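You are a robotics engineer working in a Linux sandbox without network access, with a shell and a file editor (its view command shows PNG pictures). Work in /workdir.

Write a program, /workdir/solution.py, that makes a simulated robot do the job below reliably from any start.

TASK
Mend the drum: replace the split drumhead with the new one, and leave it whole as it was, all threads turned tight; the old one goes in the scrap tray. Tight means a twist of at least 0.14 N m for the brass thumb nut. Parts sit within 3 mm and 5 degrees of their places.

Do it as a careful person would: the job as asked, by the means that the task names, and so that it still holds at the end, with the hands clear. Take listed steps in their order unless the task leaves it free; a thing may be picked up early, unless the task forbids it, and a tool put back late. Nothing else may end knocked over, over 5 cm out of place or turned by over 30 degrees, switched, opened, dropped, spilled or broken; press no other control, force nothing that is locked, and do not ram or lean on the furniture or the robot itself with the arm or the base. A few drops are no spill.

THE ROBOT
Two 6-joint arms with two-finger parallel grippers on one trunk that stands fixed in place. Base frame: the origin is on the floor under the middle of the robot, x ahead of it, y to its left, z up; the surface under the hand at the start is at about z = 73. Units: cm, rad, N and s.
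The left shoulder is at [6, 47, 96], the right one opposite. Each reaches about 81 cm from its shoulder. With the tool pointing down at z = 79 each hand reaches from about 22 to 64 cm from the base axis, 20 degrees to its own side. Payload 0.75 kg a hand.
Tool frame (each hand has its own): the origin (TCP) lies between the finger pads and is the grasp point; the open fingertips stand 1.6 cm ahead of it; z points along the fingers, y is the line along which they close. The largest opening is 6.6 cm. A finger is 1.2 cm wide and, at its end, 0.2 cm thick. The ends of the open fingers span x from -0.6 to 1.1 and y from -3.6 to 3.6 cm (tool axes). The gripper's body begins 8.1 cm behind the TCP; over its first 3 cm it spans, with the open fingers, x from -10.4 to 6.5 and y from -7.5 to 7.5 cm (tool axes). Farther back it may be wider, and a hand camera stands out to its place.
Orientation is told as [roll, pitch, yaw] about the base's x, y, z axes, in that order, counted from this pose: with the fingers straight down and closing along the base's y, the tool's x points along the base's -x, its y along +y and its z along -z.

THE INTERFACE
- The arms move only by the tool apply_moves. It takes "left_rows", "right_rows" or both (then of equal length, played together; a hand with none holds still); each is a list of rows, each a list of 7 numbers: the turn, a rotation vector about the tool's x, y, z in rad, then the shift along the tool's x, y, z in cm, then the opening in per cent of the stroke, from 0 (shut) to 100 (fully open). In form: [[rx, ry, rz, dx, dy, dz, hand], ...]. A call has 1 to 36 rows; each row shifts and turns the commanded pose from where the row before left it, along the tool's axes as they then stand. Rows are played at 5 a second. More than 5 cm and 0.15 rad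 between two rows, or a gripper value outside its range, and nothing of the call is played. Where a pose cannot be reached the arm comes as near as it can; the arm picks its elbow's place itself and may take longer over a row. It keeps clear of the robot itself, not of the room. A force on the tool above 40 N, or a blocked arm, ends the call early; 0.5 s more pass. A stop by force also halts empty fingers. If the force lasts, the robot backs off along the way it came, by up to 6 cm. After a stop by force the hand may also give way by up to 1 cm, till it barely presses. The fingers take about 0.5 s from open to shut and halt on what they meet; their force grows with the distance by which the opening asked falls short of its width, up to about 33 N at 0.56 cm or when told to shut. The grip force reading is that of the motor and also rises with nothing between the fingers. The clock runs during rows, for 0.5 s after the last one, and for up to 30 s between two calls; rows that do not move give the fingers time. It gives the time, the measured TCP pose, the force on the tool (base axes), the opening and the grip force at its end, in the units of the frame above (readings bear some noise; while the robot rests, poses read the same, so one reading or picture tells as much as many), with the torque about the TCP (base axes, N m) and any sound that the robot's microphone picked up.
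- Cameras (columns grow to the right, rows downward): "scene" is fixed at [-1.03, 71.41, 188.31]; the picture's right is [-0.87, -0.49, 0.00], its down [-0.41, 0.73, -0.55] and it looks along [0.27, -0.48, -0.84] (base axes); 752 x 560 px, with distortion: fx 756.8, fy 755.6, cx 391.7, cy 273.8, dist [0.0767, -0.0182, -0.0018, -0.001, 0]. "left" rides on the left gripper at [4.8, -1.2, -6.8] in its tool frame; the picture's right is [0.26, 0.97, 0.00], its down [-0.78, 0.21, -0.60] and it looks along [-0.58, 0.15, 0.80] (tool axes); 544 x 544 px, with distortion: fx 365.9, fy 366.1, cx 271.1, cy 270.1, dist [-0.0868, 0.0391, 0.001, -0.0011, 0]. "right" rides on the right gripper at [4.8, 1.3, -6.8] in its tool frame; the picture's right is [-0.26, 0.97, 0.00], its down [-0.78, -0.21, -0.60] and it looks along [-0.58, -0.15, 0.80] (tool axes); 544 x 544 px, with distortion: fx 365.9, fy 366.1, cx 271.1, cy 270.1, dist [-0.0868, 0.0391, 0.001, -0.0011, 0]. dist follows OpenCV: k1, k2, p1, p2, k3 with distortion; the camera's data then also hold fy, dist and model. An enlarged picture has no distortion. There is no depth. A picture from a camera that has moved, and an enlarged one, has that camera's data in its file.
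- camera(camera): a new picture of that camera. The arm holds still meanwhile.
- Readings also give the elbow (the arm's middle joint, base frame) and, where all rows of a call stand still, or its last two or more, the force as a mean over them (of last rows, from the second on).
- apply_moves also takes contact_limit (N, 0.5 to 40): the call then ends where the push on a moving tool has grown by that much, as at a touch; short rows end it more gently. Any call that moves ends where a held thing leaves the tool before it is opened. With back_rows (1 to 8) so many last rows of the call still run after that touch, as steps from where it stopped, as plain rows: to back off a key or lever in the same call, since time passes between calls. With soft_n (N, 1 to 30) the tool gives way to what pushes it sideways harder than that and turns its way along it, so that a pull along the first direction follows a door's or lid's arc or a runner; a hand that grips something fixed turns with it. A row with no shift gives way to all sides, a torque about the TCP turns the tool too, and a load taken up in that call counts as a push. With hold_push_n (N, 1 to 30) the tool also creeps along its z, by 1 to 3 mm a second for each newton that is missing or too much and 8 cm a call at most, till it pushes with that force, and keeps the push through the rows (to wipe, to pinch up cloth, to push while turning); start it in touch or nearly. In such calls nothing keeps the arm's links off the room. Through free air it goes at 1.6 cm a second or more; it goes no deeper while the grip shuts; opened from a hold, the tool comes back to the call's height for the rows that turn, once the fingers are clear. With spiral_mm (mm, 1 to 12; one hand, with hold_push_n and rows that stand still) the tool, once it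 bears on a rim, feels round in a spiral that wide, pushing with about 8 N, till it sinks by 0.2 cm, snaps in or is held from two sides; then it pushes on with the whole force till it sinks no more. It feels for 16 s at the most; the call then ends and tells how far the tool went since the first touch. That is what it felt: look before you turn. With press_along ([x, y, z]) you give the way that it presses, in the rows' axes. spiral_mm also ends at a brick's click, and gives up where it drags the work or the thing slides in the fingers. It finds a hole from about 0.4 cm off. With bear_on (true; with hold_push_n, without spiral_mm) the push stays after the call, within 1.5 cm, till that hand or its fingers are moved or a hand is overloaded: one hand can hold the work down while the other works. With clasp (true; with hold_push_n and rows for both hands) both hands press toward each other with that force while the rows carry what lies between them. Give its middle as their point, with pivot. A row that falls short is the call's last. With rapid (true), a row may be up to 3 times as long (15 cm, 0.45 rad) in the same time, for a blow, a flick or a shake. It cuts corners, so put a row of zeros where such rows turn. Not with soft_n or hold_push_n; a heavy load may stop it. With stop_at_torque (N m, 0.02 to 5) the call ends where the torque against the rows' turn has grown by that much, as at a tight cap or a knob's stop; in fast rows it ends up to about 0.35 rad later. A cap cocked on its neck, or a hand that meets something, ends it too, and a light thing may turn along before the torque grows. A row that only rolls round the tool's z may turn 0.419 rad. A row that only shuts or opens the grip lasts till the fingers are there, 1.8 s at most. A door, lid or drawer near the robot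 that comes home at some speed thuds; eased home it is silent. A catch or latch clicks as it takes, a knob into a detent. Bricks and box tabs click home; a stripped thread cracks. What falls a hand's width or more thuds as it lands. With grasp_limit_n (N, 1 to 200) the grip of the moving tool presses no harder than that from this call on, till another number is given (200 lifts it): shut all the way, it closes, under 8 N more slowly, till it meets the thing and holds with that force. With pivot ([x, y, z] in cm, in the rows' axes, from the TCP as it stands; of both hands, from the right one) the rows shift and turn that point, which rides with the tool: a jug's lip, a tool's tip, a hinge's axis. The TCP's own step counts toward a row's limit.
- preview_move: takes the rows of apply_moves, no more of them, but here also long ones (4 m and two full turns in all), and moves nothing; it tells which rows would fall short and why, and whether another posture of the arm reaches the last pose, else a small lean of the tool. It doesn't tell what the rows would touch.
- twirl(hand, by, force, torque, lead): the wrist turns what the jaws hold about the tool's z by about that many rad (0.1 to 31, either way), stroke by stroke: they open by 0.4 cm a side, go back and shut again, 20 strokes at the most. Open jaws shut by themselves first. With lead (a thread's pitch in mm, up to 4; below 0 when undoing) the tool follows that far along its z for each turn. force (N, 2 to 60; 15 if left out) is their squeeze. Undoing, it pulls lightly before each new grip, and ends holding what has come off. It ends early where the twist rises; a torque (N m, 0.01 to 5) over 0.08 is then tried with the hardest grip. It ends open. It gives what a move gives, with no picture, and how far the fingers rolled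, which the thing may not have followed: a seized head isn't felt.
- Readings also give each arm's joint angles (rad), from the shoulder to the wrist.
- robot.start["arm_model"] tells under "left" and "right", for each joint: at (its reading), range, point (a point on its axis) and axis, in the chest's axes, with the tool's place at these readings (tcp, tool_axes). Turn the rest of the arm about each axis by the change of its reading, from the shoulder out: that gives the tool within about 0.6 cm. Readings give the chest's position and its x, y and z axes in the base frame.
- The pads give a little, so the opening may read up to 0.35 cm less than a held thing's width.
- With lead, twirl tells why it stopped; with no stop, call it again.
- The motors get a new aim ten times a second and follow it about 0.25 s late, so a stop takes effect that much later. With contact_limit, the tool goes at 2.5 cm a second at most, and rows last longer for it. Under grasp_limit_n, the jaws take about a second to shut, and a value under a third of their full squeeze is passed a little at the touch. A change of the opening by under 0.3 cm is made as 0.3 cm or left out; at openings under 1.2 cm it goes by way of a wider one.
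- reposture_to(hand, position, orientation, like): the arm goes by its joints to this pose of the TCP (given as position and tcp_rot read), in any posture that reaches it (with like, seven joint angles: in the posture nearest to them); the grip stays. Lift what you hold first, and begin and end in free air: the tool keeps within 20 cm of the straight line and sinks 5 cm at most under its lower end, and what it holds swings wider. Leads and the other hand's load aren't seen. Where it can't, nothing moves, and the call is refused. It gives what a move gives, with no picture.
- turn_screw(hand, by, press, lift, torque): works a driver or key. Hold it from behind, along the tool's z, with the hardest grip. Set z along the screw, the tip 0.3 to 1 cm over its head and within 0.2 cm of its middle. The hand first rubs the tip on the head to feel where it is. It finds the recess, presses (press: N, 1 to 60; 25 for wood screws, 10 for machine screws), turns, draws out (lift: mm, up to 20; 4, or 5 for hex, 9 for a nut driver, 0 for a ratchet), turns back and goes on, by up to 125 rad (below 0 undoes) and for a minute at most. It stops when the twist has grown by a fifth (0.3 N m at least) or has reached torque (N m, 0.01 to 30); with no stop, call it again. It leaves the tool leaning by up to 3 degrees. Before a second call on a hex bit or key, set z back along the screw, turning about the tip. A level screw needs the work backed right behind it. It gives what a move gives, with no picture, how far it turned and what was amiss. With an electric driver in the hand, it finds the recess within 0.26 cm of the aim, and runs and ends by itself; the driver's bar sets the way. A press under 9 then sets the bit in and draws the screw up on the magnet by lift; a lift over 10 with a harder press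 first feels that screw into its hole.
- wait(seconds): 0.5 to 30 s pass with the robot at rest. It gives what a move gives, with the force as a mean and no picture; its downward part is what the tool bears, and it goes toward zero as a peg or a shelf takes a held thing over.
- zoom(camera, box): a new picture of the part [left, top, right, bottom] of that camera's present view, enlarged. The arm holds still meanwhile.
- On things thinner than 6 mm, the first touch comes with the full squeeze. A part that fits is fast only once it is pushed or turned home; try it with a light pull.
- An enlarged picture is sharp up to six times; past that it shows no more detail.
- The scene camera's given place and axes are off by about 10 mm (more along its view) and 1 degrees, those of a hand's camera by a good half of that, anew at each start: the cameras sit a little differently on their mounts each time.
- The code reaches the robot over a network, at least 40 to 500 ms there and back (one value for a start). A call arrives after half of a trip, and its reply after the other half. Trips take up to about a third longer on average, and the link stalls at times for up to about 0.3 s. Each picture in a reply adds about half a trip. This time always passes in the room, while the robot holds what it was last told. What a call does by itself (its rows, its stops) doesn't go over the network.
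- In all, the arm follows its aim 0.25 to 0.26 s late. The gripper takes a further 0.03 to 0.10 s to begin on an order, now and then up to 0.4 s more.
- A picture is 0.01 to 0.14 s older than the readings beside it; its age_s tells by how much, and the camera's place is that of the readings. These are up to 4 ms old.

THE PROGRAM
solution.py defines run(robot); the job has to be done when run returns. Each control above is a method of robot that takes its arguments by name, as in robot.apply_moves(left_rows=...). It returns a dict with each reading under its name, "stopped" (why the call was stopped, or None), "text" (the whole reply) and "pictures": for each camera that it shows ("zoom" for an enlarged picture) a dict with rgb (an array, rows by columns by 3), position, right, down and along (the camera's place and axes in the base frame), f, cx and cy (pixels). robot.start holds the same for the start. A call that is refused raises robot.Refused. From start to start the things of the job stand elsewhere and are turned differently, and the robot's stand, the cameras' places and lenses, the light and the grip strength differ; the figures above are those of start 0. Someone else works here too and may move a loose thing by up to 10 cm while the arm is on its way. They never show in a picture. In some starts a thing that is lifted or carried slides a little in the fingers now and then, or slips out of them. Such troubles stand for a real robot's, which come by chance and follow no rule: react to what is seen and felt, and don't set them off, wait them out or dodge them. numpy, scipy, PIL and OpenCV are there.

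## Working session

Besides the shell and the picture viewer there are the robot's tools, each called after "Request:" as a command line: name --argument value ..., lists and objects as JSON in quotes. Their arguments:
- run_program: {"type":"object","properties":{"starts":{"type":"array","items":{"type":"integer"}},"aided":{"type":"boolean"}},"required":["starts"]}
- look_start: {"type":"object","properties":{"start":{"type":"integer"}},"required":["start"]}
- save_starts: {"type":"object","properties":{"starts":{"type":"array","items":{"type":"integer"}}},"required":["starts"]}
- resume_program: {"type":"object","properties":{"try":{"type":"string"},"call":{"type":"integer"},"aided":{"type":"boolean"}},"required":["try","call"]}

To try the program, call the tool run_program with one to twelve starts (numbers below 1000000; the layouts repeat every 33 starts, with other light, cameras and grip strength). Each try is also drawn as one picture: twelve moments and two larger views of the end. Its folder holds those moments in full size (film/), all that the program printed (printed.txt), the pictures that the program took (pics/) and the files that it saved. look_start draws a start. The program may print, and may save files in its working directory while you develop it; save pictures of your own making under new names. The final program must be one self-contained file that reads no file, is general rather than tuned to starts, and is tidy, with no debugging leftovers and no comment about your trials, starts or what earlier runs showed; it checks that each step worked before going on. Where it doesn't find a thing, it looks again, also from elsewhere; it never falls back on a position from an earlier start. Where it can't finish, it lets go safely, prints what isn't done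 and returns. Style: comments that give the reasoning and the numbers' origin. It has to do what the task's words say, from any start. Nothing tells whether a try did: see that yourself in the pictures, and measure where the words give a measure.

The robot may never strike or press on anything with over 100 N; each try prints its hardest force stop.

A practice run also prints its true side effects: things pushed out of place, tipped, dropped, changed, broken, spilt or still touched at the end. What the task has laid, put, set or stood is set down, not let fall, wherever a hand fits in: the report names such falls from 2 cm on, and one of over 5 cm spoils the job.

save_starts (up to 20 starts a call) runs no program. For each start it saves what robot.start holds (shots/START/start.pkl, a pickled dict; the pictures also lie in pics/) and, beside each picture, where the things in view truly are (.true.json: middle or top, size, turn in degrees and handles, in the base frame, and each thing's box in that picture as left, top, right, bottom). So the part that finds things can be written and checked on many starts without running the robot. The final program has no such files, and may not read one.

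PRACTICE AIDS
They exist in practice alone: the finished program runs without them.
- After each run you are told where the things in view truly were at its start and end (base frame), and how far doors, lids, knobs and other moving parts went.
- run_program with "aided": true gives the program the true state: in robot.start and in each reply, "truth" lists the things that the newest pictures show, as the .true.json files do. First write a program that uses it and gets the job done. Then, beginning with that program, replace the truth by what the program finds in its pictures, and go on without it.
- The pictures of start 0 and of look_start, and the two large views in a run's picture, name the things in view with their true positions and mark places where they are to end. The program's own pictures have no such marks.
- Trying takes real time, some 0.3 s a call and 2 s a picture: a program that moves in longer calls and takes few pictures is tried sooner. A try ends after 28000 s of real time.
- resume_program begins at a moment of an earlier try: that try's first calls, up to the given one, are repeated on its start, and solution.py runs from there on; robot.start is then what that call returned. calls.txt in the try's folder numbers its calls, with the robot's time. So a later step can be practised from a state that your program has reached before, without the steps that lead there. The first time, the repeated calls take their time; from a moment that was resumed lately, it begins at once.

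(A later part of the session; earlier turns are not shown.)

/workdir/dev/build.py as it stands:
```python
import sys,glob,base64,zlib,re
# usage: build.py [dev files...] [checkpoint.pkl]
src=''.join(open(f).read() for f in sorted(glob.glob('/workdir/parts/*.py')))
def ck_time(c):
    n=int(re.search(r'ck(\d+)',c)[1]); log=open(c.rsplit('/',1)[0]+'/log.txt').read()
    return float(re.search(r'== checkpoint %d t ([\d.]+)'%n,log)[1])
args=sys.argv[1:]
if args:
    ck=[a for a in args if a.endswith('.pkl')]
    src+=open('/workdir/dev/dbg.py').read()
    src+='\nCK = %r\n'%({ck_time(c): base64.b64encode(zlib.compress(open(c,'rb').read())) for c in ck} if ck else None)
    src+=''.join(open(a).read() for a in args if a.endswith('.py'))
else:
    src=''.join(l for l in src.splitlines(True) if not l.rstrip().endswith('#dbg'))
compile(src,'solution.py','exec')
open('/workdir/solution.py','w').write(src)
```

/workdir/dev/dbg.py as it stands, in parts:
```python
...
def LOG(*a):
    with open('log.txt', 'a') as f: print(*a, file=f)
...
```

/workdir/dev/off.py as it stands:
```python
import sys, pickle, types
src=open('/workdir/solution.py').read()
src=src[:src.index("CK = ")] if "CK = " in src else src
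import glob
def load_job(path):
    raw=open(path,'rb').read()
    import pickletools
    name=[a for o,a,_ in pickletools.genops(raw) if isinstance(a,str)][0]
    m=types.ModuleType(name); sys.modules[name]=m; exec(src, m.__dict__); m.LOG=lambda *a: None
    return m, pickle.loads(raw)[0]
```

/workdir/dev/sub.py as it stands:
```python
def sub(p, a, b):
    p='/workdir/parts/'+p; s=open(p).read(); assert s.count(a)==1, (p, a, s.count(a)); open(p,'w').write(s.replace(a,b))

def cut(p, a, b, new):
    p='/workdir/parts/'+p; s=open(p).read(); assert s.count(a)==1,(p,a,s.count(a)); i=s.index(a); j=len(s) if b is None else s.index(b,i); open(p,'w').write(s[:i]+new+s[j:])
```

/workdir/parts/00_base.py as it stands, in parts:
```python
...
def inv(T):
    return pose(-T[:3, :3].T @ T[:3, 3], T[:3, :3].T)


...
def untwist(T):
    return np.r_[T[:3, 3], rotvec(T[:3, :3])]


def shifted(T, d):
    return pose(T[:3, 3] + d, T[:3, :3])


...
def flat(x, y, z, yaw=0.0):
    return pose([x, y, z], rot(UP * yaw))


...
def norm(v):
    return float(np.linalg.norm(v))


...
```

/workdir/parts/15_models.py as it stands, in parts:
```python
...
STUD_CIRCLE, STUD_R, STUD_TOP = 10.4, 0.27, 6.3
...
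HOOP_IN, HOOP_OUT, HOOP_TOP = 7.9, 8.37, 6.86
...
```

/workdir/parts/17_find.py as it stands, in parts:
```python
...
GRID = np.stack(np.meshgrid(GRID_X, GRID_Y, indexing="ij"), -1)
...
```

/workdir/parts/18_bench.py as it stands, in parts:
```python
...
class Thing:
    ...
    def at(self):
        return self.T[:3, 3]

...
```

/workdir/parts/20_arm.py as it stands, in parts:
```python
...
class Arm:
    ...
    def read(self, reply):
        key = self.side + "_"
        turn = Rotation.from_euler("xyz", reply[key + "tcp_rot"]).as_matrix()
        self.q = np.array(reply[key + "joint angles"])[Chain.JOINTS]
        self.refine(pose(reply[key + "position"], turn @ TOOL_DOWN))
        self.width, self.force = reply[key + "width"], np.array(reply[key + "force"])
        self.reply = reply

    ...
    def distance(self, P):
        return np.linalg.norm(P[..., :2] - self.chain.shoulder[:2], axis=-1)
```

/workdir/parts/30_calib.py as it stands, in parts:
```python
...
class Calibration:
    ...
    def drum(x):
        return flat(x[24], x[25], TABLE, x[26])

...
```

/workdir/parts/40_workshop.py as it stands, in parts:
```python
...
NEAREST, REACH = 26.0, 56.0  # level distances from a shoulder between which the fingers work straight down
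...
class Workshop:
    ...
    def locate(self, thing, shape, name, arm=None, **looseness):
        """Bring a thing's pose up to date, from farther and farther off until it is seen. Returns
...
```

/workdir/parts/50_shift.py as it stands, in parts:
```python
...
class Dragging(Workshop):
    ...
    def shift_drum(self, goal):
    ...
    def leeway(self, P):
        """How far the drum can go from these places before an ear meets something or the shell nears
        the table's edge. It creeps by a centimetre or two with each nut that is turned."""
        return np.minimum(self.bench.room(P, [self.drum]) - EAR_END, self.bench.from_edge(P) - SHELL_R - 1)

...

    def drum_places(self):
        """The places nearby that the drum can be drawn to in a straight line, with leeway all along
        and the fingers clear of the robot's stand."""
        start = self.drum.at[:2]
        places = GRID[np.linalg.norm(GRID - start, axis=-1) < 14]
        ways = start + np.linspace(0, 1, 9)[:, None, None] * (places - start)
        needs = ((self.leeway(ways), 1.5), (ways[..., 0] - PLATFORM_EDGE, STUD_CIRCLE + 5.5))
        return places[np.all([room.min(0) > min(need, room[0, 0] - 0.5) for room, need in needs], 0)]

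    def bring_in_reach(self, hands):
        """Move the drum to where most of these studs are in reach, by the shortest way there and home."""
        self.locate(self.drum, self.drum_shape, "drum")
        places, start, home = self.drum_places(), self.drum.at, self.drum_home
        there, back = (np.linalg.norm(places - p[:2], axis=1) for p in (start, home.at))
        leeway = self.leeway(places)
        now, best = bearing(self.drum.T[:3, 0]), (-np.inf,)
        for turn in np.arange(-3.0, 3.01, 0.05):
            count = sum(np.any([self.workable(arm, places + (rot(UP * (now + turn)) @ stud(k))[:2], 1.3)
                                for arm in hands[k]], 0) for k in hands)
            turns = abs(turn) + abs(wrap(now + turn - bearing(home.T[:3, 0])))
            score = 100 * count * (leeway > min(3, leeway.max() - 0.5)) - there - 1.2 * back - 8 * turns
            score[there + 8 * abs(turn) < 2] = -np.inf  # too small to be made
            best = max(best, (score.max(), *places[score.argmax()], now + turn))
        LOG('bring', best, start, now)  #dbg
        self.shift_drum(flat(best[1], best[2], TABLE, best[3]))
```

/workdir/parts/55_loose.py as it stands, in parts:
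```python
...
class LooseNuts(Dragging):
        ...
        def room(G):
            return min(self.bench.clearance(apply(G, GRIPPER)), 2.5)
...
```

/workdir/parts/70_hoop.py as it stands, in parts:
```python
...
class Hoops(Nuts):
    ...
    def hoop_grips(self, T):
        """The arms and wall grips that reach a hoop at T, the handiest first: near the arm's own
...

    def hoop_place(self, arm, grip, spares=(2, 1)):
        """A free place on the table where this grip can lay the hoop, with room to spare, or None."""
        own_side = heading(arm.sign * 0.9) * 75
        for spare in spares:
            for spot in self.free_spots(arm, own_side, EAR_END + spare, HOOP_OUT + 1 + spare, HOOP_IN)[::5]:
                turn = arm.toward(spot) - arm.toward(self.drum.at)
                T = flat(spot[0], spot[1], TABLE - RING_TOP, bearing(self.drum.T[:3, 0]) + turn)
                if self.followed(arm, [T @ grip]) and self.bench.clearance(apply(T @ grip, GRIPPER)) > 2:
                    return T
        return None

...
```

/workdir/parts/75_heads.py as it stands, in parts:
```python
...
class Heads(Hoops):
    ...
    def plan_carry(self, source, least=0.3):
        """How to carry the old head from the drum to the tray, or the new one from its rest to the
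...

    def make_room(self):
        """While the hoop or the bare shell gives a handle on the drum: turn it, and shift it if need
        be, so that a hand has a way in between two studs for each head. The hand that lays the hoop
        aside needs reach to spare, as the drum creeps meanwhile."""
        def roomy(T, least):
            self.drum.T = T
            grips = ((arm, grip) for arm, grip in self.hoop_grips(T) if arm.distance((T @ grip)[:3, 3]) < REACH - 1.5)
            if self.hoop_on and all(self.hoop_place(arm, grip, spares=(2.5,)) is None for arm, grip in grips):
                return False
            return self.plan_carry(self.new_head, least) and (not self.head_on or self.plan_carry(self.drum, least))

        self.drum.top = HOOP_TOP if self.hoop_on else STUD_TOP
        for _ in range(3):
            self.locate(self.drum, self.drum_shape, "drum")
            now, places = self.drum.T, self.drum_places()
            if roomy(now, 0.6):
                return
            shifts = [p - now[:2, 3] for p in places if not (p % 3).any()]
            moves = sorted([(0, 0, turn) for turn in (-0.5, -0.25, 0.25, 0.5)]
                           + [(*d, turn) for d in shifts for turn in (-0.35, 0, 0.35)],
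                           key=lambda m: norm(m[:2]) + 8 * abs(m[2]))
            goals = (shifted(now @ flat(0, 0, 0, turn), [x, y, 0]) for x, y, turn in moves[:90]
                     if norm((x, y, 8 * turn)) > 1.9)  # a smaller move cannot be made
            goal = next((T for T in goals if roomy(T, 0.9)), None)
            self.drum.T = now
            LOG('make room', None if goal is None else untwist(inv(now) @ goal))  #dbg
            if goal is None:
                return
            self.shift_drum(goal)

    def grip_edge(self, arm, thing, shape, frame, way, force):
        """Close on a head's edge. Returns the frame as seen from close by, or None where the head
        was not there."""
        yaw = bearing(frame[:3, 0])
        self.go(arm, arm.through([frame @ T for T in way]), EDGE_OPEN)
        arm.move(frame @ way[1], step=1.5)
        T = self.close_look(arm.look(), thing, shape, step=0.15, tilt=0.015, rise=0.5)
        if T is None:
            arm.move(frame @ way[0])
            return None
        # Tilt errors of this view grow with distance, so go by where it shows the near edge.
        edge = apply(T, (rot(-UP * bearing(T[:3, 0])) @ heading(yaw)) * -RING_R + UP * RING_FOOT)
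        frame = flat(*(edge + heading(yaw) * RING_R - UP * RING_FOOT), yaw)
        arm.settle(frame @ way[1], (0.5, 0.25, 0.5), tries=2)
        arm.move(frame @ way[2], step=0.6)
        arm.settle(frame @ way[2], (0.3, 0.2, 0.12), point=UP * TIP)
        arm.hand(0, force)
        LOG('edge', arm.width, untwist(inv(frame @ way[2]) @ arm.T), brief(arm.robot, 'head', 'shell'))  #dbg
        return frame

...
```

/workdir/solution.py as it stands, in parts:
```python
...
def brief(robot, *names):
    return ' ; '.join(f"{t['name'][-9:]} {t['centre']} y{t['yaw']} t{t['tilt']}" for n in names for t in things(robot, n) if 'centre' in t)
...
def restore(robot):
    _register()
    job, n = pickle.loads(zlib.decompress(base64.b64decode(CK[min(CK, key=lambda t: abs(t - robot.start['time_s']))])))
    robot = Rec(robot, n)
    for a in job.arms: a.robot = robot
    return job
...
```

View /tmp/a.png

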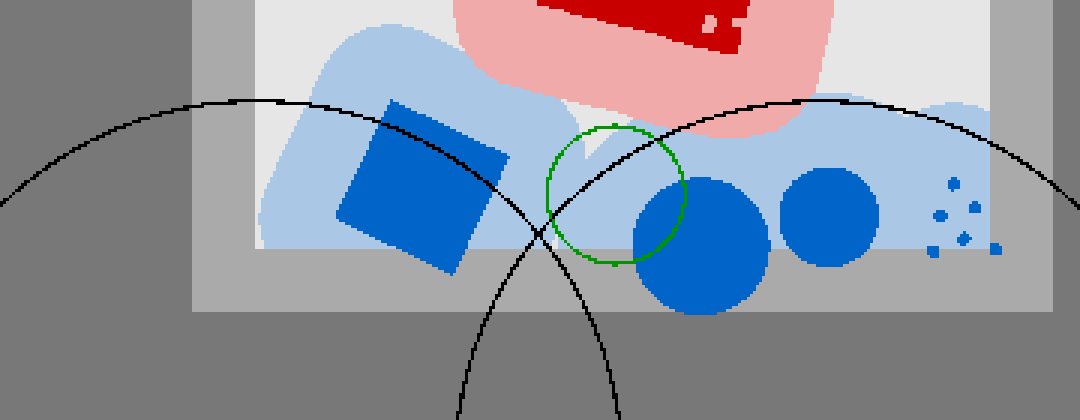

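```bash
cd /workdir; cat > /tmp/m3.py <<'EOF'
exec(open('/workdir/dev/off.py').read())
import numpy as np, cv2, time
m,job=load_job(sys.argv[1]); b=job.bench
self=job; now=job.drum.T.copy()
self.drum.top = m.HOOP_TOP
start=now[:2,3]
places = m.GRID[np.linalg.norm(m.GRID - start, axis=-1) < 28]
ways = start + np.linspace(0, 1, 9)[:, None, None] * (places - start)
needs = ((self.leeway(ways), 1.5), (ways[..., 0] - m.PLATFORM_EDGE, m.STUD_CIRCLE + 5.5))
places=places[np.all([room.min(0) > min(need, room[0, 0] - 0.5) for room, need in needs], 0)]
shifts = [p - now[:2, 3] for p in places if not (p % 3).any()]
print(len(shifts))
for d in sorted(shifts,key=m.norm):
    T=m.shifted(now,[*d,0]); self.drum.T=T; t=time.time()
    grips=[(arm, grip) for arm, grip in self.hoop_grips(T) if arm.distance((T @ grip)[:3, 3]) < m.REACH - 1.5]
    hp={s:sorted({arm.side for arm,grip in grips if self.hoop_place(arm,grip,(s,)) is not None}) for s in (2.5,2,1)}
    t1=time.time()-t
    a=self.plan_carry(self.new_head,0.9); o=self.plan_carry(self.drum,0.9)
    print(T[:2,3].round(0), round(m.norm(d)), hp, a and a[0].side, o and o[0].side, round(t1,2), round(time.time()-t,1))
EOF
python3 /tmp/m3.py runs/067_start92/ck0517.pkl; ls -d runs/*_start26 runs/*_start59; for d in runs/*_start26 runs/*_start59; do echo $d; grep -h "make room\|^#### nut\|^bring\|^laid" $d/log.txt | head -14 | cut -c1-130; done
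```

```text
49
[ 45. -27.] 2 {2.5: [], 2: [], 1: ['right']} right None 0.9 1.6
[ 45. -24.] 4 {2.5: [], 2: [], 1: ['right']} right None 0.87 1.5
[ 48. -27.] 5 {2.5: [], 2: [], 1: ['right']} None None 0.82 1.4
[ 48. -24.] 6 {2.5: [], 2: [], 1: ['right']} None None 0.65 1.2
[ 45. -21.] 7 {2.5: [], 2: [], 1: ['right']} right None 0.78 1.5
[ 48. -21.] 8 {2.5: [], 2: [], 1: ['right']} right None 0.54 1.2
[ 51. -27.] 8 {2.5: [], 2: [], 1: ['right']} None None 0.71 1.4
[ 51. -24.] 9 {2.5: [], 2: [], 1: ['right']} None None 0.49 1.2
[ 45. -18.] 9 {2.5: [], 2: [], 1: ['right']} right None 0.6 1.2
[ 51. -21.] 10 {2.5: [], 2: [], 1: ['right']} None None 0.46 1.2
[ 48. -18.] 11 {2.5: [], 2: [], 1: ['right']} right left 0.53 1.3
[ 54. -24.] 12 {2.5: [], 2: [], 1: ['right']} None None 0.43 1.1
[ 45. -15.] 12 {2.5: [], 2: [], 1: ['right']} right left 0.54 1.2
[ 51. -18.] 12 {2.5: [], 2: [], 1: ['right']} right None 0.41 1.1
[ 54. -21.] 13 {2.5: [], 2: [], 1: ['right']} None None 0.44 1.2
[ 48. -15.] 13 {2.5: [], 2: [], 1: ['right']} right left 0.48 1.1
[ 54. -18.] 15 {2.5: [], 2: [], 1: ['right']} right None 0.39 1.2
[ 57. -24.] 15 {2.5: [], 2: [], 1: ['right']} None None 0.42 1.1
[ 51. -15.] 15 {2.5: [], 2: [], 1: ['right']} right left 0.39 1.1
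[ 45. -12.] 15 {2.5: [], 2: [], 1: ['right']} right left 0.49 1.2
[ 57. -21.] 16 {2.5: [], 2: [], 1: ['right']} right None 0.35 1.3
[ 48. -12.] 16 {2.5: [], 2: [], 1: ['right']} right left 0.39 1.0
[ 54. -15.] 17 {2.5: [], 2: [], 1: ['right']} right None 0.35 1.1
[ 57. -18.] 17 {2.5: [], 2: [], 1: ['right']} right None 0.36 1.3
[ 51. -12.] 17 {2.5: [], 2: [], 1: ['right']} right left 0.36 1.0
[ 60. -24.] 18 {2.5: [], 2: ['right'], 1: ['right']} right None 0.27 1.3
[45. -9.] 18 {2.5: [], 2: [], 1: ['right']} right left 0.44 1.0
[ 60. -21.] 18 {2.5: [], 2: [], 1: ['right']} right None 0.27 1.3
[ 57. -15.] 19 {2.5: [], 2: [], 1: ['right']} right None 0.27 1.0
[48. -9.] 19 {2.5: [], 2: [], 1: ['right']} right left 0.36 1.0
[ 54. -12.] 19 {2.5: [], 2: [], 1: ['right']} right left 0.35 1.0
[ 60. -18.] 20 {2.5: [], 2: [], 1: ['right']} right None 0.17 0.9
[51. -9.] 20 {2.5: [], 2: [], 1: ['right']} right left 0.35 0.9
[ 63. -24.] 21 {2.5: ['right'], 2: ['right'], 1: ['right']} right None 0.18 1.2
[ 57. -12.] 21 {2.5: [], 2: [], 1: ['right']} right None 0.09 0.8
[ 60. -15.] 21 {2.5: [], 2: [], 1: []} right None 0.0 0.7
[45. -6.] 21 {2.5: ['right'], 2: ['right'], 1: ['right']} right None 0.36 0.9
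[ 63. -21.] 21 {2.5: [], 2: [], 1: []} right None 0.0 0.8
[54. -9.] 21 {2.5: [], 2: [], 1: ['right']} right left 0.22 0.8
[48. -6.] 22 {2.5: ['right'], 2: ['right'], 1: ['right']} right left 0.37 1.0
[ 63. -18.] 22 {2.5: [], 2: [], 1: []} right None 0.0 0.8
[ 60. -12.] 23 {2.5: [], 2: [], 1: []} right None 0.0 0.7
[57. -9.] 23 {2.5: [], 2: [], 1: []} right left 0.0 0.6
[ 63. -15.] 24 {2.5: [], 2: [], 1: []} right None 0.0 0.8
[60. -9.] 25 {2.5: [], 2: [], 1: []} right left 0.0 0.7
[ 63. -12.] 25 {2.5: [], 2: [], 1: []} right None 0.0 0.7
[ 66. -15.] 26 {2.5: [], 2: [], 1: []} right None 0.0 0.8
[63. -9.] 27 {2.5: [], 2: [], 1: []} right None 0.0 0.7
[ 66. -12.] 28 {2.5: [], 2: [], 1: []} right None 0.0 0.8
runs/055_start26
runs/063_start59
runs/055_start26
#### nut 3 right 92.9
#### nut 4 right 193.7
#### nut 2 right 296.8
bring (np.float64(255.46577209446556), np.float64(50.0), np.float64(-14.0), np.float64(-2.102670424200259)) [ 50.426 -13.729  73. 
#### nut 0 right 410.4
#### nut 5 right 507.5
#### nut 1 right 599.0
######## make room for the hands 691.9
== checkpoint 416 t 695.5 STEP make room for the hands
laid 0.17 [ 46.098 -70.131  67.86 ] drum hoop [46.0, -69.7, 74.0] y59.0 t0 ; rum shell [46.7, -17.9, 76.2] y124.0 t0
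runs/063_start59
#### nut 4 right 107.5
#### nut 5 right 250.9
#### nut 3 right 392.5
bring (np.float64(270.2203806033466), np.float64(43.0), np.float64(-23.0), np.float64(-0.5059413996198245)) [ 50.788 -11.881  73. 
#### nut 2 right 556.2
#### nut 0 right 698.8
#### nut 1 right 839.7
######## make room for the hands 985.8
make room [ 0.639 -0.805  0.     0.     0.    -0.35 ]
== checkpoint 487 t 1015.4 STEP make room for the hands
laid 0.18 [ 63.075 -63.837  67.896] drum hoop [63.0, -63.3, 74.0] y-171.0 t0 ; rum shell [41.6, -23.8, 76.2] y-123.0 t0
#### nut on 1 right 1283.6
#### nut on 0 right 1458.5
bring (np.float64(379.3029974189696), np.float64(45.5), np.float64(-20.5), np.float64(-0.5770325999912466)) [ 40.35  -27.437  73. 
```

```bash
cd /workdir; cat > /tmp/e2.py <<'EOF'
exec(open('/workdir/dev/sub.py').read())
cut('75_heads.py', '    def make_room(self):', '    def grip_edge(', '''    def make_room(self):
        """While the hoop or the bare shell gives a handle on the drum: turn it, and shift it if need
        be, so that a hand has a way in between two studs for each head, and one can lay the hoop aside.
        A move aims for more room than would do, as it lands a centimetre or two off."""
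        def roomy(T, least, spare):
            self.drum.T = T
            grips = ((arm, grip) for arm, grip in self.hoop_grips(T) if arm.distance((T @ grip)[:3, 3]) < REACH - 1.5)
            if self.hoop_on and all(self.hoop_place(arm, grip, [spare]) is None for arm, grip in grips):
                return False
            return (not self.head_on or self.plan_carry(self.drum, least)) and self.plan_carry(self.new_head, least)

        self.drum.top = HOOP_TOP if self.hoop_on else STUD_TOP
        for _ in range(3):
            self.locate(self.drum, self.drum_shape, "drum")
            now, places = self.drum.T, self.drum_places(25)
            if roomy(now, 0.6, 1.5):
                return
            shifts = [p - now[:2, 3] for p in places if not (p % 3).any()]
            moves = sorted([(0, 0, turn) for turn in (-0.5, -0.25, 0.25, 0.5)]
                           + [(*d, turn) for d in shifts for turn in (-0.35, 0, 0.35)],
                           key=lambda m: norm(m[:2]) + 8 * abs(m[2]))
            goals = [shifted(now @ flat(0, 0, 0, turn), [x, y, 0]) for x, y, turn in moves
                     if norm((x, y, 8 * turn)) > 1.9]  # a smaller move cannot be made
            goal = next((T for needs in ((0.9, 2.0), (0.5, 1.0)) for T in goals if roomy(T, *needs)), None)
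            self.drum.T = now
            LOG('make room', None if goal is None else untwist(inv(now) @ goal))  #dbg
            if goal is None:
                return
            self.shift_drum(goal)

''')
sub('50_shift.py', '''    def drum_places(self):
        """The places nearby that''', '''    def drum_places(self, within):
        """The places nearby that''')
sub('50_shift.py', 'axis=-1) < 14]', 'axis=-1) < within]')
sub('50_shift.py', 'self.drum_places(), self.drum.at', 'self.drum_places(14), self.drum.at')
sub('70_hoop.py', 'spares=(2, 1)', 'spares=(2, 1, 0.5)')
EOF
python3 /tmp/e2.py; python3 dev/build.py dev/none.py; cat > /tmp/m4.py <<'EOF'
exec(open('/workdir/dev/off.py').read())
import numpy as np, time, re, os
from multiprocessing import Pool
def one(d):
    log=open(d+'/log.txt').read()
    c=re.findall(r'checkpoint (\d+) t \S+ STEP take the nuts off',log)
    if not c: return None
    try:
        m,job=load_job(f'{d}/ck{int(c[0]):04d}.pkl')
    except Exception as e:
        return d+' '+repr(e)[:60]
    job.locate=lambda *a,**k: None
    moves=[]; start=job.drum.at.copy()
    def shift(goal): moves.append(m.untwist(m.inv(job.drum.T)@goal)[[0,1,5]].round(2).tolist()); job.drum.T=goal
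    job.shift_drum=shift
    t=time.time(); job.make_room(); t=time.time()-t
    hp=next(((a.side,s,job.hoop_place(a,g,[s])[:2,3].round(0).tolist()) for a,g in job.hoop_grips(job.drum.T) for s in (2,1,.5) if job.hoop_place(a,g,[s]) is not None),None)
    old=re.findall(r'make room (\[.*\]|None)',log)
    lay=re.findall(r'laid \S+ \[ *(\S+) +(\S+)',log)
    return f"{d[5:]} L{int(d.split('start')[1])%33} {start[:2].round(0)} {moves} {t:.0f}s {hp} {bool(job.plan_carry(job.drum))} {bool(job.plan_carry(job.new_head))} | was {len(old)} {[round(float(x)) for x in lay[0]] if lay else None}"
ds=sorted(glob.glob('runs/06[2-7]_start*'))
with Pool(4) as p:
    for r in p.imap(one,ds):
        if r: print(r)
EOF
nproc; timeout 560 python3 /tmp/m4.py
```

```text
2
063_start57 L24 [41.  2.] [[0.0, 0.0, -0.25]] 4s ('left', 2, [59.0, 63.0]) True True | was 2 [59, 63]
063_start58 L25 [38. -4.] [] 1s ('right', 2, [55.0, -59.0]) True True | was 0 [55, -59]
063_start59 L26 [ 42. -23.] [] 2s ('right', 2, [63.0, -64.0]) True True | was 1 [63, -64]
063_start60 L27 [ 35. -14.] [] 1s ('right', 2, [53.0, -57.0]) True True | was 0 [54, -57]
063_start61 L28 [45. -4.] [] 1s ('right', 2, [57.0, -55.0]) True True | was 0 [57, -55]
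063_start62 L29 [39. -4.] [] 1s ('right', 2, [53.0, -58.0]) True True | was 0 [53, -58]
063_start63 L30 [ 39. -20.] [] 2s ('right', 2, [59.0, -60.0]) True True | was 1 [59, -60]
063_start64 L31 [42. -5.] [] 1s ('right', 2, [55.0, -59.0]) True True | was 0 [55, -59]
063_start65 L32 [46. -3.] [[0.0, 0.0, -0.25]] 4s ('right', 2, [60.0, -58.0]) True True | was 1 [61, -58]
063_start66 L0 [43. -2.] [] 1s ('right', 2, [51.0, -56.0]) True True | was 0 [51, -56]
063_start67 L1 [40. -7.] [] 1s ('right', 2, [55.0, -58.0]) True True | was 1 [55, -58]
063_start68 L2 [ 39. -25.] [[0.0, 0.0, -0.25]] 4s ('right', 2, [55.0, -58.0]) True True | was 1 [55, -58]
064_start63 L30 [ 41. -21.] [[0.0, 0.0, -0.25]] 4s ('right', 2, [60.0, -59.0]) True True | was 2 [60, -59]
064_start69 L3 [ 43. -11.] [] 1s ('right', 2, [54.0, -55.0]) True True | was 0 [54, -55]
064_start70 L4 [ 36. -13.] [[0.0, 0.0, 0.25]] 5s ('right', 2, [56.0, -55.0]) True True | was 1 [56, -55]
064_start71 L5 [41.  0.] [] 1s ('left', 2, [54.0, 59.0]) True True | was 0 [54, 59]
064_start72 L6 [ 37. -15.] [] 2s ('right', 2, [55.0, -59.0]) True True | was 0 [55, -59]
064_start73 L7 [ 35. -16.] [] 1s ('right', 2, [56.0, -63.0]) True True | was 0 [56, -63]
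064_start74 L8 [ 37. -19.] [] 1s ('right', 2, [54.0, -63.0]) True True | was 0 [54, -63]
064_start75 L9 [40. -5.] [] 1s ('right', 2, [52.0, -59.0]) True True | was 0 [52, -59]
064_start76 L10 [ 43. -21.] [] 2s ('right', 2, [54.0, -58.0]) True True | was 0 [54, -58]
064_start77 L11 [44. -1.] [[0.0, 0.0, -0.25]] 5s ('right', 2, [57.0, -59.0]) True True | was 1 [57, -59]
064_start78 L12 [42. -2.] [] 1s ('right', 2, [53.0, -59.0]) True True | was 0 [53, -59]
064_start79 L13 [ 38. -16.] [[0.0, 0.0, -0.5]] 7s ('right', 2, [55.0, -59.0]) True True | was 1 [55, -59]
065_start80 L14 [41.  4.] [[2.29, 1.4, 0.0]] 7s ('left', 2, [53.0, 63.0]) True True | was 1 [53, 63]
065_start81 L15 [ 41. -20.] [] 2s ('right', 2, [57.0, -65.0]) True True | was 0 [57, -65]
065_start82 L16 [44.  4.] [] 1s ('left', 2, [53.0, 56.0]) True True | was 0 [53, 56]
065_start83 L17 [40. -6.] [[-0.87, 3.39, 0.0]] 7s ('right', 2, [53.0, -58.0]) True True | was 4 [53, -58]
065_start84 L18 [ 36. -14.] [] 1s ('right', 2, [55.0, -59.0]) True True | was 0 [55, -59]
065_start85 L19 [43. -1.] [] 1s ('right', 2, [50.0, -58.0]) True True | was 0 [50, -58]
065_start86 L20 [41.  1.] [[0.0, 0.0, -0.25]] 4s ('left', 2, [52.0, 59.0]) True True | was 1 [52, 59]
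065_start88 L22 [39. -7.] [[0.0, 0.0, 0.5]] 10s ('right', 2, [59.0, -59.0]) True True | was 1 [59, -59]
065_start89 L23 [39. -3.] [] 1s ('right', 2, [52.0, -57.0]) True True | was 0 [52, -57]
065_start90 L24 [45.  5.] [] 1s ('left', 2, [60.0, 59.0]) True True | was 0 [60, 59]
065_start91 L25 [37. -3.] [] 1s ('right', 2, [54.0, -60.0]) True True | was 0 [54, -60]
067_start73 L7 [ 37. -14.] [[0.0, 0.0, -0.25]] 3s ('right', 2, [54.0, -59.0]) True True | was 1 [54, -59]
067_start78 L12 [43. -1.] [] 1s ('right', 2, [57.0, -60.0]) True True | was 0 [57, -60]
067_start86 L20 [40.  1.] [[0.0, 0.0, -0.25]] 5s ('left', 2, [48.0, 60.0]) True True | was 2 [48, 60]
067_start87 L21 [39. -2.] [] 1s ('right', 2, [48.0, -59.0]) True True | was 0 [48, -59]
067_start92 L26 [ 43. -27.] [[-0.31, 21.76, 0.0]] 25s ('right', 2, [58.0, -29.0]) True True | was 1 None
067_start93 L27 [ 33. -16.] [] 1s ('right', 2, [54.0, -56.0]) True True | was 0 [54, -56]
067_start94 L28 [44. -3.] [] 1s ('right', 2, [57.0, -57.0]) True True | was 0 [57, -57]
067_start95 L29 [38. -4.] [[0.0, 0.0, 0.25]] 5s ('right', 2, [53.0, -56.0]) True True | was 1 [53, -56]
067_start96 L30 [ 39. -21.] [[1.66, 2.05, 0.0]] 7s ('right', 2, [59.0, -60.0]) True True | was 1 [59, -60]
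067_start97 L31 [40. -7.] [] 1s ('right', 2, [55.0, -58.0]) True True | was 0 [55, -58]
067_start98 L32 [43. -6.] [] 1s ('right', 2, [59.0, -58.0]) True True | was 0 [59, -58]
067_start99 L0 [45. -2.] [] 1s ('right', 2, [53.0, -59.0]) True True | was 0 [53, -59]
```

```bash
cd /workdir; cat > dev/r92.py <<'EOF'


def run(robot):
    job = restore(robot); robot = job.arms[0].robot
    try:
        for step in (job.make_room, job.park_hoop, job.scrap_old_head, job.seat_new_head, job.fit_hoop):
            LOG('########', step.__name__, robot.t)
            step()
    except Trouble as t:
        print('TROUBLE', t)
    LOG('END', brief(robot, 'hoop', 'new', 'shell'))
EOF
python3 dev/build.py dev/r92.py runs/067_start92/ck0517.pkl; tail -c 300 solution.py | cut -c1-200
```

```text
0].robot
    try:
        for step in (job.make_room, job.park_hoop, job.scrap_old_head, job.seat_new_head, job.fit_hoop):
            LOG('########', step.__name__, robot.t)
            step()
    except Trouble as t:
        print('TROUBLE', t)
    LOG('END', brief(robot, 'hoop', 'new', 'shell'))
```

Request:
resume_program --try "067_start92" --call 517 --aided true

```text
start 92: the program ran to its end; ended at 1130 s after 139 calls; force stops 1, the hardest at 40 N; side effects: none; picture: runs/068_start92/film.png
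truly, at the start (base frame, cm): blue drum shell middle [51.1, -12.4, 76.2], turned -122.0 degrees; drum hoop middle [51.1, -12.4, 79.0], turned -122.0 degrees; new drumhead middle [47.7, -47.9, 77.5], turned -112.0 degrees; brass thumb nut middle [50.8, -22.8, 79.5], turned -122.0 degrees; brass thumb nut middle [59.9, -17.9, 79.5], turned -122.0 degrees; brass thumb nut middle [60.3, -7.5, 79.5], turned -122.0 degrees; brass thumb nut middle [51.5, -2.0, 79.5], turned -122.0 degrees; brass thumb nut middle [42.3, -6.9, 79.5], turned -122.0 degrees; brass thumb nut middle [41.9, -17.3, 79.5], turned -122.0 degrees; split drumhead middle [51.1, -12.4, 78.0], turned -122.0 degrees; drum scrap top [51.7, 20.1, 73.4], turned -116.0 degrees; scrap tray middle [51.7, 20.1, 74.4], turned -116.0 degrees
truly, at the end (base frame, cm): blue drum shell middle [42.6, -9.2, 76.2], turned -109.0 degrees; drum hoop middle [42.5, -9.2, 78.9], turned -109.0 degrees; new drumhead middle [42.5, -9.1, 78.0], turned 30.0 degrees; brass thumb nut middle [42.3, -75.9, 74.2], turned 127.0 degrees; brass thumb nut middle [47.9, -66.6, 74.2], turned 165.0 degrees; brass thumb nut middle [53.2, -68.8, 74.2], turned 168.0 degrees; brass thumb nut middle [42.0, -65.6, 74.2], turned 136.0 degrees; brass thumb nut middle [49.3, -72.4, 74.2], turned 133.0 degrees; brass thumb nut middle [44.1, -70.6, 74.2], turned 130.0 degrees; split drumhead middle [53.7, 20.3, 74.1], turned 12.0 degrees; drum scrap top [51.7, 20.1, 73.4], turned -116.0 degrees; scrap tray middle [51.7, 20.1, 74.4], turned -116.0 degrees; round wooden rest middle [47.7, -47.9, 75.5], turned -112.0 degrees
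```

```bash
cd /workdir; cut -c1-190 runs/068_start92/log.txt | grep -v "^locate\|^close" | head -70; grep -n -i "force\|stop" runs/068_start92/calls.txt | head
```

```text
######## make_room 0
go right [ 35.026 -27.989  96.838] rise 0 1 0.9
[1] locate drum 0.93 246 [-0.512 -0.146 -0.009 -0.003 -0.002 -0.009]
make room [-4.967 17.41   0.     0.     0.     0.   ]
go right [ 34.499 -28.043  96.838] rise 0 1 13.1
[2] locate drum 0.93 257 [ 0.085  0.076  0.043 -0.002 -0.002 -0.001]
shift [-5.066 17.33   0.     0.     0.     0.001] rum shell [42.3, -26.6, 76.2] y-105.0 t0
go right [ 34.817 -30.435  84.55 ] rise 0 1 2.9
[3] close 0.9 107 [ 0.071  0.158  0.042 -0.001  0.001 -0.001]
   settled 0 [ 0.459 -0.204  0.419  0.167 -0.195 -0.051]
wall right 0.17 [-0.132  0.     0.06  -0.001  0.003 -0.01 ]
   settled 1 [ 0.228 -0.674 -0.016 -0.041  0.038 -0.025]
go right [ 35.226 -12.199  96.838] rise 0 1 2.1
[4] locate drum 0.93 270 [ 0.25  -0.417  0.051  0.003 -0.004 -0.044]
shift [-0.472  0.347  0.     0.     0.     0.046] rum shell [42.1, -9.0, 76.2] y-108.0 t0
go right [ 35.329 -12.611  96.838] rise 0 1 12.9
[5] locate drum 0.93 270 [-0.085  0.007 -0.047  0.003 -0.001 -0.003]
######## park_hoop 905.1
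go right [ 35.255 -12.589  96.838] rise 0 1 12.9
[6] locate drum 0.93 273 [ 0.084  0.03  -0.015  0.003 -0.004  0.002]
go right [ 39.157 -16.931  84.55 ] rise 0 1 2.9
[7] close 0.94 139 [-0.12   0.12  -0.002 -0.001 -0.    -0.003]
   settled 0 [ 0.375  0.094 -0.707  0.124 -0.276 -0.212]
wall right 0.17 [-0.153 -0.054  0.133 -0.001  0.004  0.02 ]
lifted 0.17 drum hoop [41.9, -9.0, 83.7] y-107.0 t2 ; rum shell [41.9, -9.1, 76.2] y-107.0 t0
go right [ 51.79  -34.35   80.424] rise 6 3 2.2
laid 0.17 [ 58.363 -28.907  68.084] drum hoop [58.1, -28.4, 74.0] y-134.0 t0 ; rum shell [41.9, -9.1, 76.2] y-107.0 t0
######## scrap_old_head 924.1
go right [ 24. -42. 108.] rise 0 1 2.6
go left [44.145 20.916 91.955] rise 0 1 14.4
[8] locate tray 1.0 91 [-0.114 -0.105 -0.365 -0.     0.004 -0.006]
go left [ 24.  42. 108.] rise 0 1 13.5
go right [ 35.273 -12.448  95.678] rise 0 1 14.3
[9] locate drum 0.91 278 [-0.102 -0.375 -0.096 -0.005  0.002  0.018]
old head left -1 -1.773742273880501 0.3277795904000156
go right [ 24. -42. 108.] rise 0 1 12.4
go left [44.836  2.044 84.716] rise 0 1 1.3
[10] close 0.94 205 [-0.015  0.235 -0.21  -0.    -0.006  0.001]
   settled 1 [ 0.292  0.272 -0.489 -0.141 -0.172 -0.132]
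   settled 1 [ 0.159  0.221 -0.169  0.018  0.21  -0.068]
edge 2.15 [-0.074 -0.096  0.127 -0.    -0.004  0.003]  drumhead [47.7, -47.9, 77.5] y-112.0 t0 ;  drumhead [41.9, -9.2, 78.0] y-107.0 t0 ; rum shell [41.9, -9.1, 76.2] y-107.0 t0
raised 1.39 [ 0.117 -0.065  0.126 -0.002  0.006  0.   ]  drumhead [47.7, -47.9, 77.5] y-112.0 t0 ;  drumhead [41.7, -9.9, 79.5] y-106.0 t13 ; rum shell [41.9, -9.1, 76.2] y-107.0 t0
[11] pushed 2.58 [-0.275 -0.029 -0.144  0.002 -0.001 -0.005]  drumhead [47.7, -47.9, 77.5] y-112.0 t0 ;  drumhead [41.5, -11.3, 79.4] y-107.0 t15 ; rum shell [41.9, -9.1, 76.2] y-107.0 t0
[12] lifted 1.33  drumhead [47.7, -47.9, 77.5] y-112.0 t0 ;  drumhead [41.2, -10.3, 84.6] y-108.0 t17 ; rum shell [41.9, -9.1, 76.2] y-107.0 t0 ; oden rest [47.7, -47.9, 75.5] y-112.0 t0
go left [47.131 17.972 87.393] rise 16 4 0.2
in tray 1.39  drumhead [54.4, 20.1, 77.7] y13.0 t26
go left [44.    20.888 90.955] rise 0 1 6.8
[13] locate old head 0.87 149 [ 1.53   1.151 -0.043 -0.004 -0.004  0.   ]
old head lies 0.006264009440395745 -9.495100640908982  drumhead [53.7, 20.3, 74.1] y12.0 t0 ; crap tray [51.7, 20.1, 74.4] y-116.0 t0
######## seat_new_head 997.3
go left [ 24.  42. 108.] rise 0 1 13.4
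go right [ 40.531 -45.287  95.178] rise 0 1 15.2
[14] locate new head 0.94 180 [ 0.136  0.013 -0.204 -0.     0.001  0.   ]
go right [ 35.117 -12.55   95.478] rise 0 1 12.8
[15] locate drum 0.9 184 [-0.033 -0.151 -0.146  0.006 -0.007  0.002]
new head right 1 -0.9531853942165822 1.4700463667695087
go right [ 40.467 -38.822  84.073] rise 0 1 4.2
[16] close 0.93 90 [ 0.199 -0.198 -0.115 -0.005  0.001 -0.   ]
   settled 1 [ 0.135  0.967  0.067 -0.011  0.154  0.091]
   settled 3 [-0.631 -0.72  -0.506  0.223  0.374 -0.069]
edge 2.44 [ 0.425  0.468 -0.058 -0.008  0.001  0.014]  drumhead [48.0, -48.0, 77.6] y-112.0 t2 ;  drumhead [53.7, 20.3, 74.1] y12.0 t0 ; rum shell [41.9, -9.1, 76.2] y-107.0 t0
raised 1.33 [-0.022  0.228  0.149 -0.003 -0.001  0.   ]  drumhead [47.8, -48.4, 78.5] y-111.0 t13 ;  drumhead [53.7, 20.3, 74.1] y12.0 t0 ; rum shell [41.9, -9.1, 76.2] y-107.0 t0
[17] lifted 1.25  drumhead [48.0, -48.7, 82.8] y-112.0 t18 ;  drumhead [53.7, 20.3, 74.1] y12.0 t0 ; rum shell [41.9, -9.1, 76.2] y-107.0 t0 ; oden rest [47.7, -47.9, 75.5] y-112.0 t0
go left [31.172  0.716 95.493] rise 0 1 10.2
drum in 0.85 [ 0.214 -0.251 -0.204  0.     0.001 -0.004]
go right [ 41.821 -16.952  87.787] rise 16 4 1.0
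[18] head seen 0.6696428571428571 112 [-0.892  2.048  0.522  0.045  0.06   0.   ]  drumhead [42.8, -8.9, 82.6] y26.0 t19 ; rum shell [41.9, -9.1, 76.2] y-107.0 t0
   settled 1 [-0.606 -0.358 -0.586 -0.064 -0.028  0.27 ]
   call 612 apply_moves | stopped in row 1 (right hand): the force on the tool passed its limit at 40 N (the readings are from after the stop); the commanded pose is now the measured one | s
== checkpoint 616 t 1061.7 head laid
```

```bash
cd /workdir; cut -c1-260 runs/068_start92/log.txt | grep -A14 "head seen"; sed -n '604,617p' runs/068_start92/calls.txt | cut -c1-260; cat parts/20_arm.py
```

```text
[18] head seen 0.6696428571428571 112 [-0.892  2.048  0.522  0.045  0.06   0.   ]  drumhead [42.8, -8.9, 82.6] y26.0 t19 ; rum shell [41.9, -9.1, 76.2] y-107.0 t0
   settled 1 [-0.606 -0.358 -0.586 -0.064 -0.028  0.27 ]
   call 612 apply_moves | stopped in row 1 (right hand): the force on the tool passed its limit at 40 N (the readings are from after the stop); the commanded pose is now the measured one | stopped in row 1 (right hand): the force on the tool passed its limit a
== checkpoint 616 t 1061.7 head laid
go left [ 24.  42. 108.] rise 0 1 9.6
go right [ 35.039 -12.679  95.678] rise 0 1 6.3
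[19] locate drumhead 0.75 140 [ 1.838  0.354  1.112  0.004  0.093 -0.001]
centre 0.09322483380813053 [44.399 -9.906 79.787]  drumhead [44.6, -8.7, 78.8] y23.0 t9 ; rum shell [42.6, -9.2, 76.2] y-109.0 t0
[20] shell 0.9090909090909091 99 [42.971 -9.914 73.187] [ 0.94 -0.34  0.  ]
go right [ 52.343 -15.084  84.139] rise 0 1 3.0
   settled 0 [-0.336  0.934  0.593 -0.277 -0.122  0.053]
push right 0.0 1.7401121512810067 [ 0.345  0.265  0.493 -0.006 -0.     0.001]  drumhead [42.5, -9.1, 78.0] y30.0 t0 ; rum shell [42.6, -9.2, 76.2] y-109.0 t0
go right [ 35.914 -12.947  95.678] rise 0 1 3.1
[21] locate drumhead 0.94 176 [-0.479 -0.024 -0.058 -0.007 -0.001  0.   ]
centre 0.006530703791586615 [42.519 -9.743 78.642]  drumhead [42.5, -9.1, 78.0] y30.0 t0 ; rum shell [42.6, -9.2, 76.2] y-109.0 t0
604 1038.3 s apply_moves
605 1045.4 s apply_moves
606 1046.6 s apply_moves
607 1046.7 s camera
608 1046.8 s camera
609 1047.6 s apply_moves
610 1051.5 s apply_moves
611 1053.5 s apply_moves
612 1054.7 s apply_moves
613 1056.3 s apply_moves
614 1057.7 s apply_moves
615 1060.1 s apply_moves
616 1061.7 s apply_moves
617 1064.9 s apply_moves


# ---------------------------------------------------------------- the arms

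class Trouble(Exception):
    """A step that did not work and could not be put right."""


class Arm:
    """One arm, moved in true coordinates.

    Friction gives each joint a dead band: it moves only once its command leads it by BAND, and
    gravity shifts that band by SAG. Every move therefore adds the lead that its direction needs,
    and `lead` remembers where the command was left. Both tables come from stepping the joints.
    """

    BAND = np.array([0.0015, 0.012, 0.007, 0.003, 0.0035, 0.0025])
    SAG = np.array([0.0, 0.014, -0.007, 0.0, 0.006, 0.0])
    SLIP = np.array([0.0012, 0.002, 0.002, 0.003, 0.003, 0.004])  # least step a joint makes

    def __init__(self, robot, side, start):
        self.robot, self.side = robot, side
        self.sign = 1 if side == "left" else -1
        self.chain = Chain(start["arm_model"][side], np.array(start["chest position"]))
        self.chain.limits[[2, 4], 0] = 0.45, 0.1  # elbow and wrist stay bent; they are straight at 0.2 and 0
        self.offset, self.lead, self.opening = np.zeros(6), np.zeros(6), 100.0
        self.load = NOTHING  # points of what the hand holds (tool frame)
        self.nut = ORIGIN    # the foot of the nut that it last closed on (tool frame)
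        self.read(start)
        self.stated_mount = inv(self.chain.forward(self.q)[0]) @ Shot(start["pictures"][side]).T
        self.mount = self.stated_mount

    def read(self, reply):
        key = self.side + "_"
        turn = Rotation.from_euler("xyz", reply[key + "tcp_rot"]).as_matrix()
        self.q = np.array(reply[key + "joint angles"])[Chain.JOINTS]
        self.refine(pose(reply[key + "position"], turn @ TOOL_DOWN))
        self.width, self.force = reply[key + "width"], np.array(reply[key + "force"])
        self.reply = reply

    def refine(self, stated):
        """The stated pose is told more finely than the joint angles, so take them from it."""
        q = self.chain.inverse(stated, self.q)
        if q is not None and np.abs(q - self.q).max() < 0.1:
            self.q = q

    @property
    def T(self):
        return self.chain.forward(self.q + self.offset)[0]

    def call(self, control, **arguments):
        self.read(getattr(self.robot, control)(**arguments))
        if self.reply["stopped"]:
            self.lead = self.SAG.copy()  # a stop sets the command to where the arm is
        return self.reply

    def drifted(self, before, joints=slice(6)):
        """Resting joints creep or get pushed, while their command stays."""
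        most = np.maximum(self.BAND, np.abs(self.lead))
        self.lead[joints] = np.clip(self.lead + before - self.q, -most, most)[joints]

    def picture(self):
        shot, before = Shot(self.robot.camera(camera=self.side)["pictures"][self.side]), self.q
        self.refine(shot.T @ inv(self.stated_mount))
        self.drifted(before)
        shot.q, shot.T = self.q, self.T @ self.mount
        return shot

    def look(self):
        return self.masked(self.picture())

    def masked(self, shot):
        """The shot with the fingers and what they hold marked as covering the view."""
        for hull in (*finger_hulls(self.width), self.load):
            shot.hide(apply(self.T, hull))
        return shot

    def solve(self, T, q, spare=0.05):
        """Joint readings near q for the true pose T, with so much to spare of each range, or None."""
        q = self.chain.inverse(T, q + self.offset)
        if q is None:
            return None
        q = q - self.offset
        low, high = self.chain.limits.T
        return q if (q > low + spare).all() and (q < high - spare).all() else None

    def posture(self, T, spare=0.05):
        """Joint readings for T with the elbow up and the wrist bent down or aside, or None."""
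        toward = self.toward(T[:3, 3] - 20 * T[:3, 2]) * self.chain.axes[0, 2]  # the wrist is 20 cm back
        for forearm in (0.0, 1.3, -1.3):
            for roll in (0.0, 2.0, -2.0):
                q = self.solve(T, np.array([toward, 0.4, 1.4, forearm, 1.3, roll]), spare)
                if q is not None and abs(q[3]) < 2.0:
                    return q
        return None

    def through(self, poses, spare=0.05):
        """The posture for the first of the poses from which the others follow in turn, or None."""
        first = q = self.posture(poses[0], spare)
        for T in poses[1:]:
            before, q = q, None if q is None else self.solve(T, q, spare)
            if q is None or np.abs(q - before).max() > 1.0:
                return None
        return first

    def line(self, poses, step, turn):
        """Joint way points for straight lines through the poses, or None."""
        way, q, A = [], self.q, self.T
        for B in poses:
            x = untwist(inv(A) @ B)
            n = int(max(norm(x[:3]) / step, norm(x[3:]) / turn)) + 1
            for i in range(1, n + 1):
                q = self.solve(blend(A, B, i / n), q, 0.01)
                if q is None:
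                    return None
                way.append(q)
            A = B
        return way

    def rows(self, way):
        """Rows that take the joints through the way points; also the lead they end with."""
        lead, last, rows = np.clip(self.lead, -self.BAND, self.BAND), self.q.copy(), []
        A = self.chain.forward(self.q + self.lead - self.SAG)[0]
        for q in way:
            moving = np.abs(q - last) > self.SLIP / 2
            lead[moving] = (np.sign(q - last) * self.BAND)[moving]
            last[moving] = q[moving]
            B = self.chain.forward(q + lead - self.SAG)[0]
            x = untwist(inv(A) @ B)
            n = int(max(norm(x[:3]) / 4.9, norm(x[3:]) / 0.148)) + 1  # a row's limits
            for i in range(n):
                y = untwist(inv(blend(A, B, i / n)) @ blend(A, B, (i + 1) / n))
                rows.append([*map(float, y[3:]), *map(float, y[:3]), self.opening])
            A = B
        return rows, lead

    def follow(self, way, touching=False, **options):
        """Play the way points; returns why that was stopped, or None. Where they end in a touch,
        what the joints fall short by is further lead."""
        rows, self.lead = self.rows(way)
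        for i in range(0, len(rows), 36):
            reply = self.call("apply_moves", **{self.side + "_rows": rows[i:i + 36]}, **options)
            if reply["stopped"]:
                return reply["stopped"]
        if touching:
            self.lead += way[-1] - self.q
        return None

    def move(self, *poses, step=3.5, turn=0.12, width=None, **options):
        """Go in straight lines through the poses, `step` cm a row (five rows a second)."""
        way = self.line(poses, step, turn)
        if way is None:
            raise Trouble(f"the {self.side} hand cannot reach {poses[-1][:3, 3].round(1)}")
        if width is not None:
            self.opening = 100 * width / STROKE
        return self.follow(way, **options)

    def rise(self, by, step=1.0):
        """Go straight up; where that is out of reach, up and inward, or by the shoulder alone."""
        inward = -heading(self.toward(self.T[:3, 3]))
        ways = (self.line([shifted(self.T, by * (UP + slope * inward))], step, 0.12) for slope in (0, 0.3, 0.6, 1.0))
        way = next((way for way in ways if way is not None), None)
        return self.sink(-by, step) if way is None else self.follow(way)

    def swing(self, *stops, width=None, pace=1.0):
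        """Go through these joint readings in straight lines of the joints."""
        way = []
        for a, b in zip((self.q,) + stops, stops):
            travel = norm(self.chain.forward(b)[0][:3, 3] - self.chain.forward(a)[0][:3, 3])
            n = int(max(travel / 3.5, np.abs(b - a).max() / 0.12) / pace) + 1
            way += [a + (b - a) * i / n for i in range(1, n + 1)]
        if width is not None:
            self.opening = 100 * width / STROKE
        stopped = self.follow(way)
        if stopped and "left the tool" not in stopped:
            raise Trouble(f"the {self.side} hand met something on its way")

    def settle(self, T, within=(0.1, 0.1, 0.15), angle=0.02, tries=6, point=ORIGIN, onward=None):
        """Trim until `point` (tool frame) is where T puts it, within so much along each of the
        tool's axes, or along `onward` instead of z. Joints move in small jumps, so each trim moves
        only those joints whose jump helps more than its scatter harms."""
        axes = T[:3, :3] if onward is None else np.c_[T[:3, :2], onward]
        weight = np.kron(np.eye(2), np.linalg.inv(axes)) / np.r_[within, angle, angle, 2 * angle][:, None]
        for attempt in range(tries + 1):
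            now, J = self.chain.forward(self.q + self.offset)
            e = weight @ np.r_[apply(T, point) - apply(now, point), rotvec(T[:3, :3] @ now[:3, :3].T)]
            if np.abs(e).max() < 1 or attempt == tries:
                LOG('   settled', attempt, e)  #dbg
                return np.abs(e).max() < 1
            J[:3] += np.cross(J[3:].T, now[:3, :3] @ point).T
            J = weight @ J
            options = []
            for bits in range(1, 64):
                used = np.array([bits >> i & 1 for i in range(6)], bool)
                d = np.zeros(6)
                d[used] = np.linalg.lstsq(J[:, used], e, rcond=None)[0]
                d = np.sign(d) * np.maximum(np.abs(d), self.SLIP)
                scatter = J * self.SLIP * np.where(d * self.lead < 0, 1.0, 0.5)
                options.append((norm(J @ d - e) ** 2 + (scatter[:, used] ** 2).sum(), bits, d))
            q0, l0 = self.q, self.lead  #dbg
            self.follow([self.q + min(options)[2]])
            TRIM(self.side, l0, min(options)[2], self.q - q0)  #dbg

    def sinking(self, point):
        """How the joints and `point` (tool frame) move per cm that the shoulder alone lowers it."""
        T, J = self.chain.forward(self.q + self.offset)
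        v = J[:3, 1] + np.cross(J[3:, 1], T[:3, :3] @ point)
        return np.eye(6)[1] / -v[2], v / -v[2]

    def sink(self, by, step=0.15):
        """Go down with the shoulder alone: where several joints start together, each breaks loose
        at its own moment and the tool strays by millimetres."""
        d, n = self.sinking(ORIGIN)[0] * by, math.ceil(abs(by) / step)
        return self.follow([self.q + d * (i + 1) / n for i in range(n)], touching=by > 0)

    def bear_down(self, rows, **options):
        """Let the robot itself hold a push, or feel for a hole, for so many rows."""
        self.call("apply_moves", **{self.side + "_rows": [[0.0] * 6 + [self.opening]] * rows}, **options)
        self.lead = self.SAG.copy()

    def wrist(self, rows, **options):
        """Play rows that leave the arm's other joints alone; if those get pushed, their lead changes."""
        before = self.q
        stopped = self.call("apply_moves", **{self.side + "_rows": rows}, **options)["stopped"]
        if not stopped:
            self.drifted(before, slice(5))
        return stopped

    def hand(self, width, force=None):
        self.opening = 100 * width / STROKE
        self.wrist([[0.0] * 6 + [self.opening]], **({} if force is None else {"grasp_limit_n": force}))
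        return self.width

    def roll(self, angle, pace=0.41, **options):
        """Turn the wrist alone, `pace` rad a row; returns why that was stopped, or None."""
        n = max(math.ceil(abs(angle) / pace), 1)
        return self.wrist([[0.0, 0.0, float(angle) / n, 0.0, 0.0, 0.0, self.opening]] * n, **options)

    @property
    def rolled(self):
        """The wrist's turn from its middle, counted about the tool's z."""
        return -self.sign * self.q[5]

    def upright(self, p, rolled):
        """The pose with the fingers straight down at p and the wrist rolled about that far."""
        return downward(p, self.toward(p) - rolled + self.sign * self.offset[5])

    def plumb(self, p):
        """The pose with the fingers straight down at p, turned as they are now."""
        return downward(p, bearing(-self.T[:3, 0]))

    def viewing(self, target, distance, lean, yaw=0.0, roll=0.0):
        """The tool pose that shows the target between the open fingertips."""
        R = rot(UP * self.toward(target)) @ rot([0, -lean, 0]) @ rot(UP * yaw) @ rot([roll, 0, 0]) @ TOOL_DOWN
        eye = self.mount[:3, 3]
        return pose(target - R @ (eye + distance * unit(np.array([0.5, 0, TIP]) - eye)), R)

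    def toward(self, p):
        return bearing(p[:2] - self.chain.shoulder[:2])

    def distance(self, P):
        return np.linalg.norm(P[..., :2] - self.chain.shoulder[:2], axis=-1)
```

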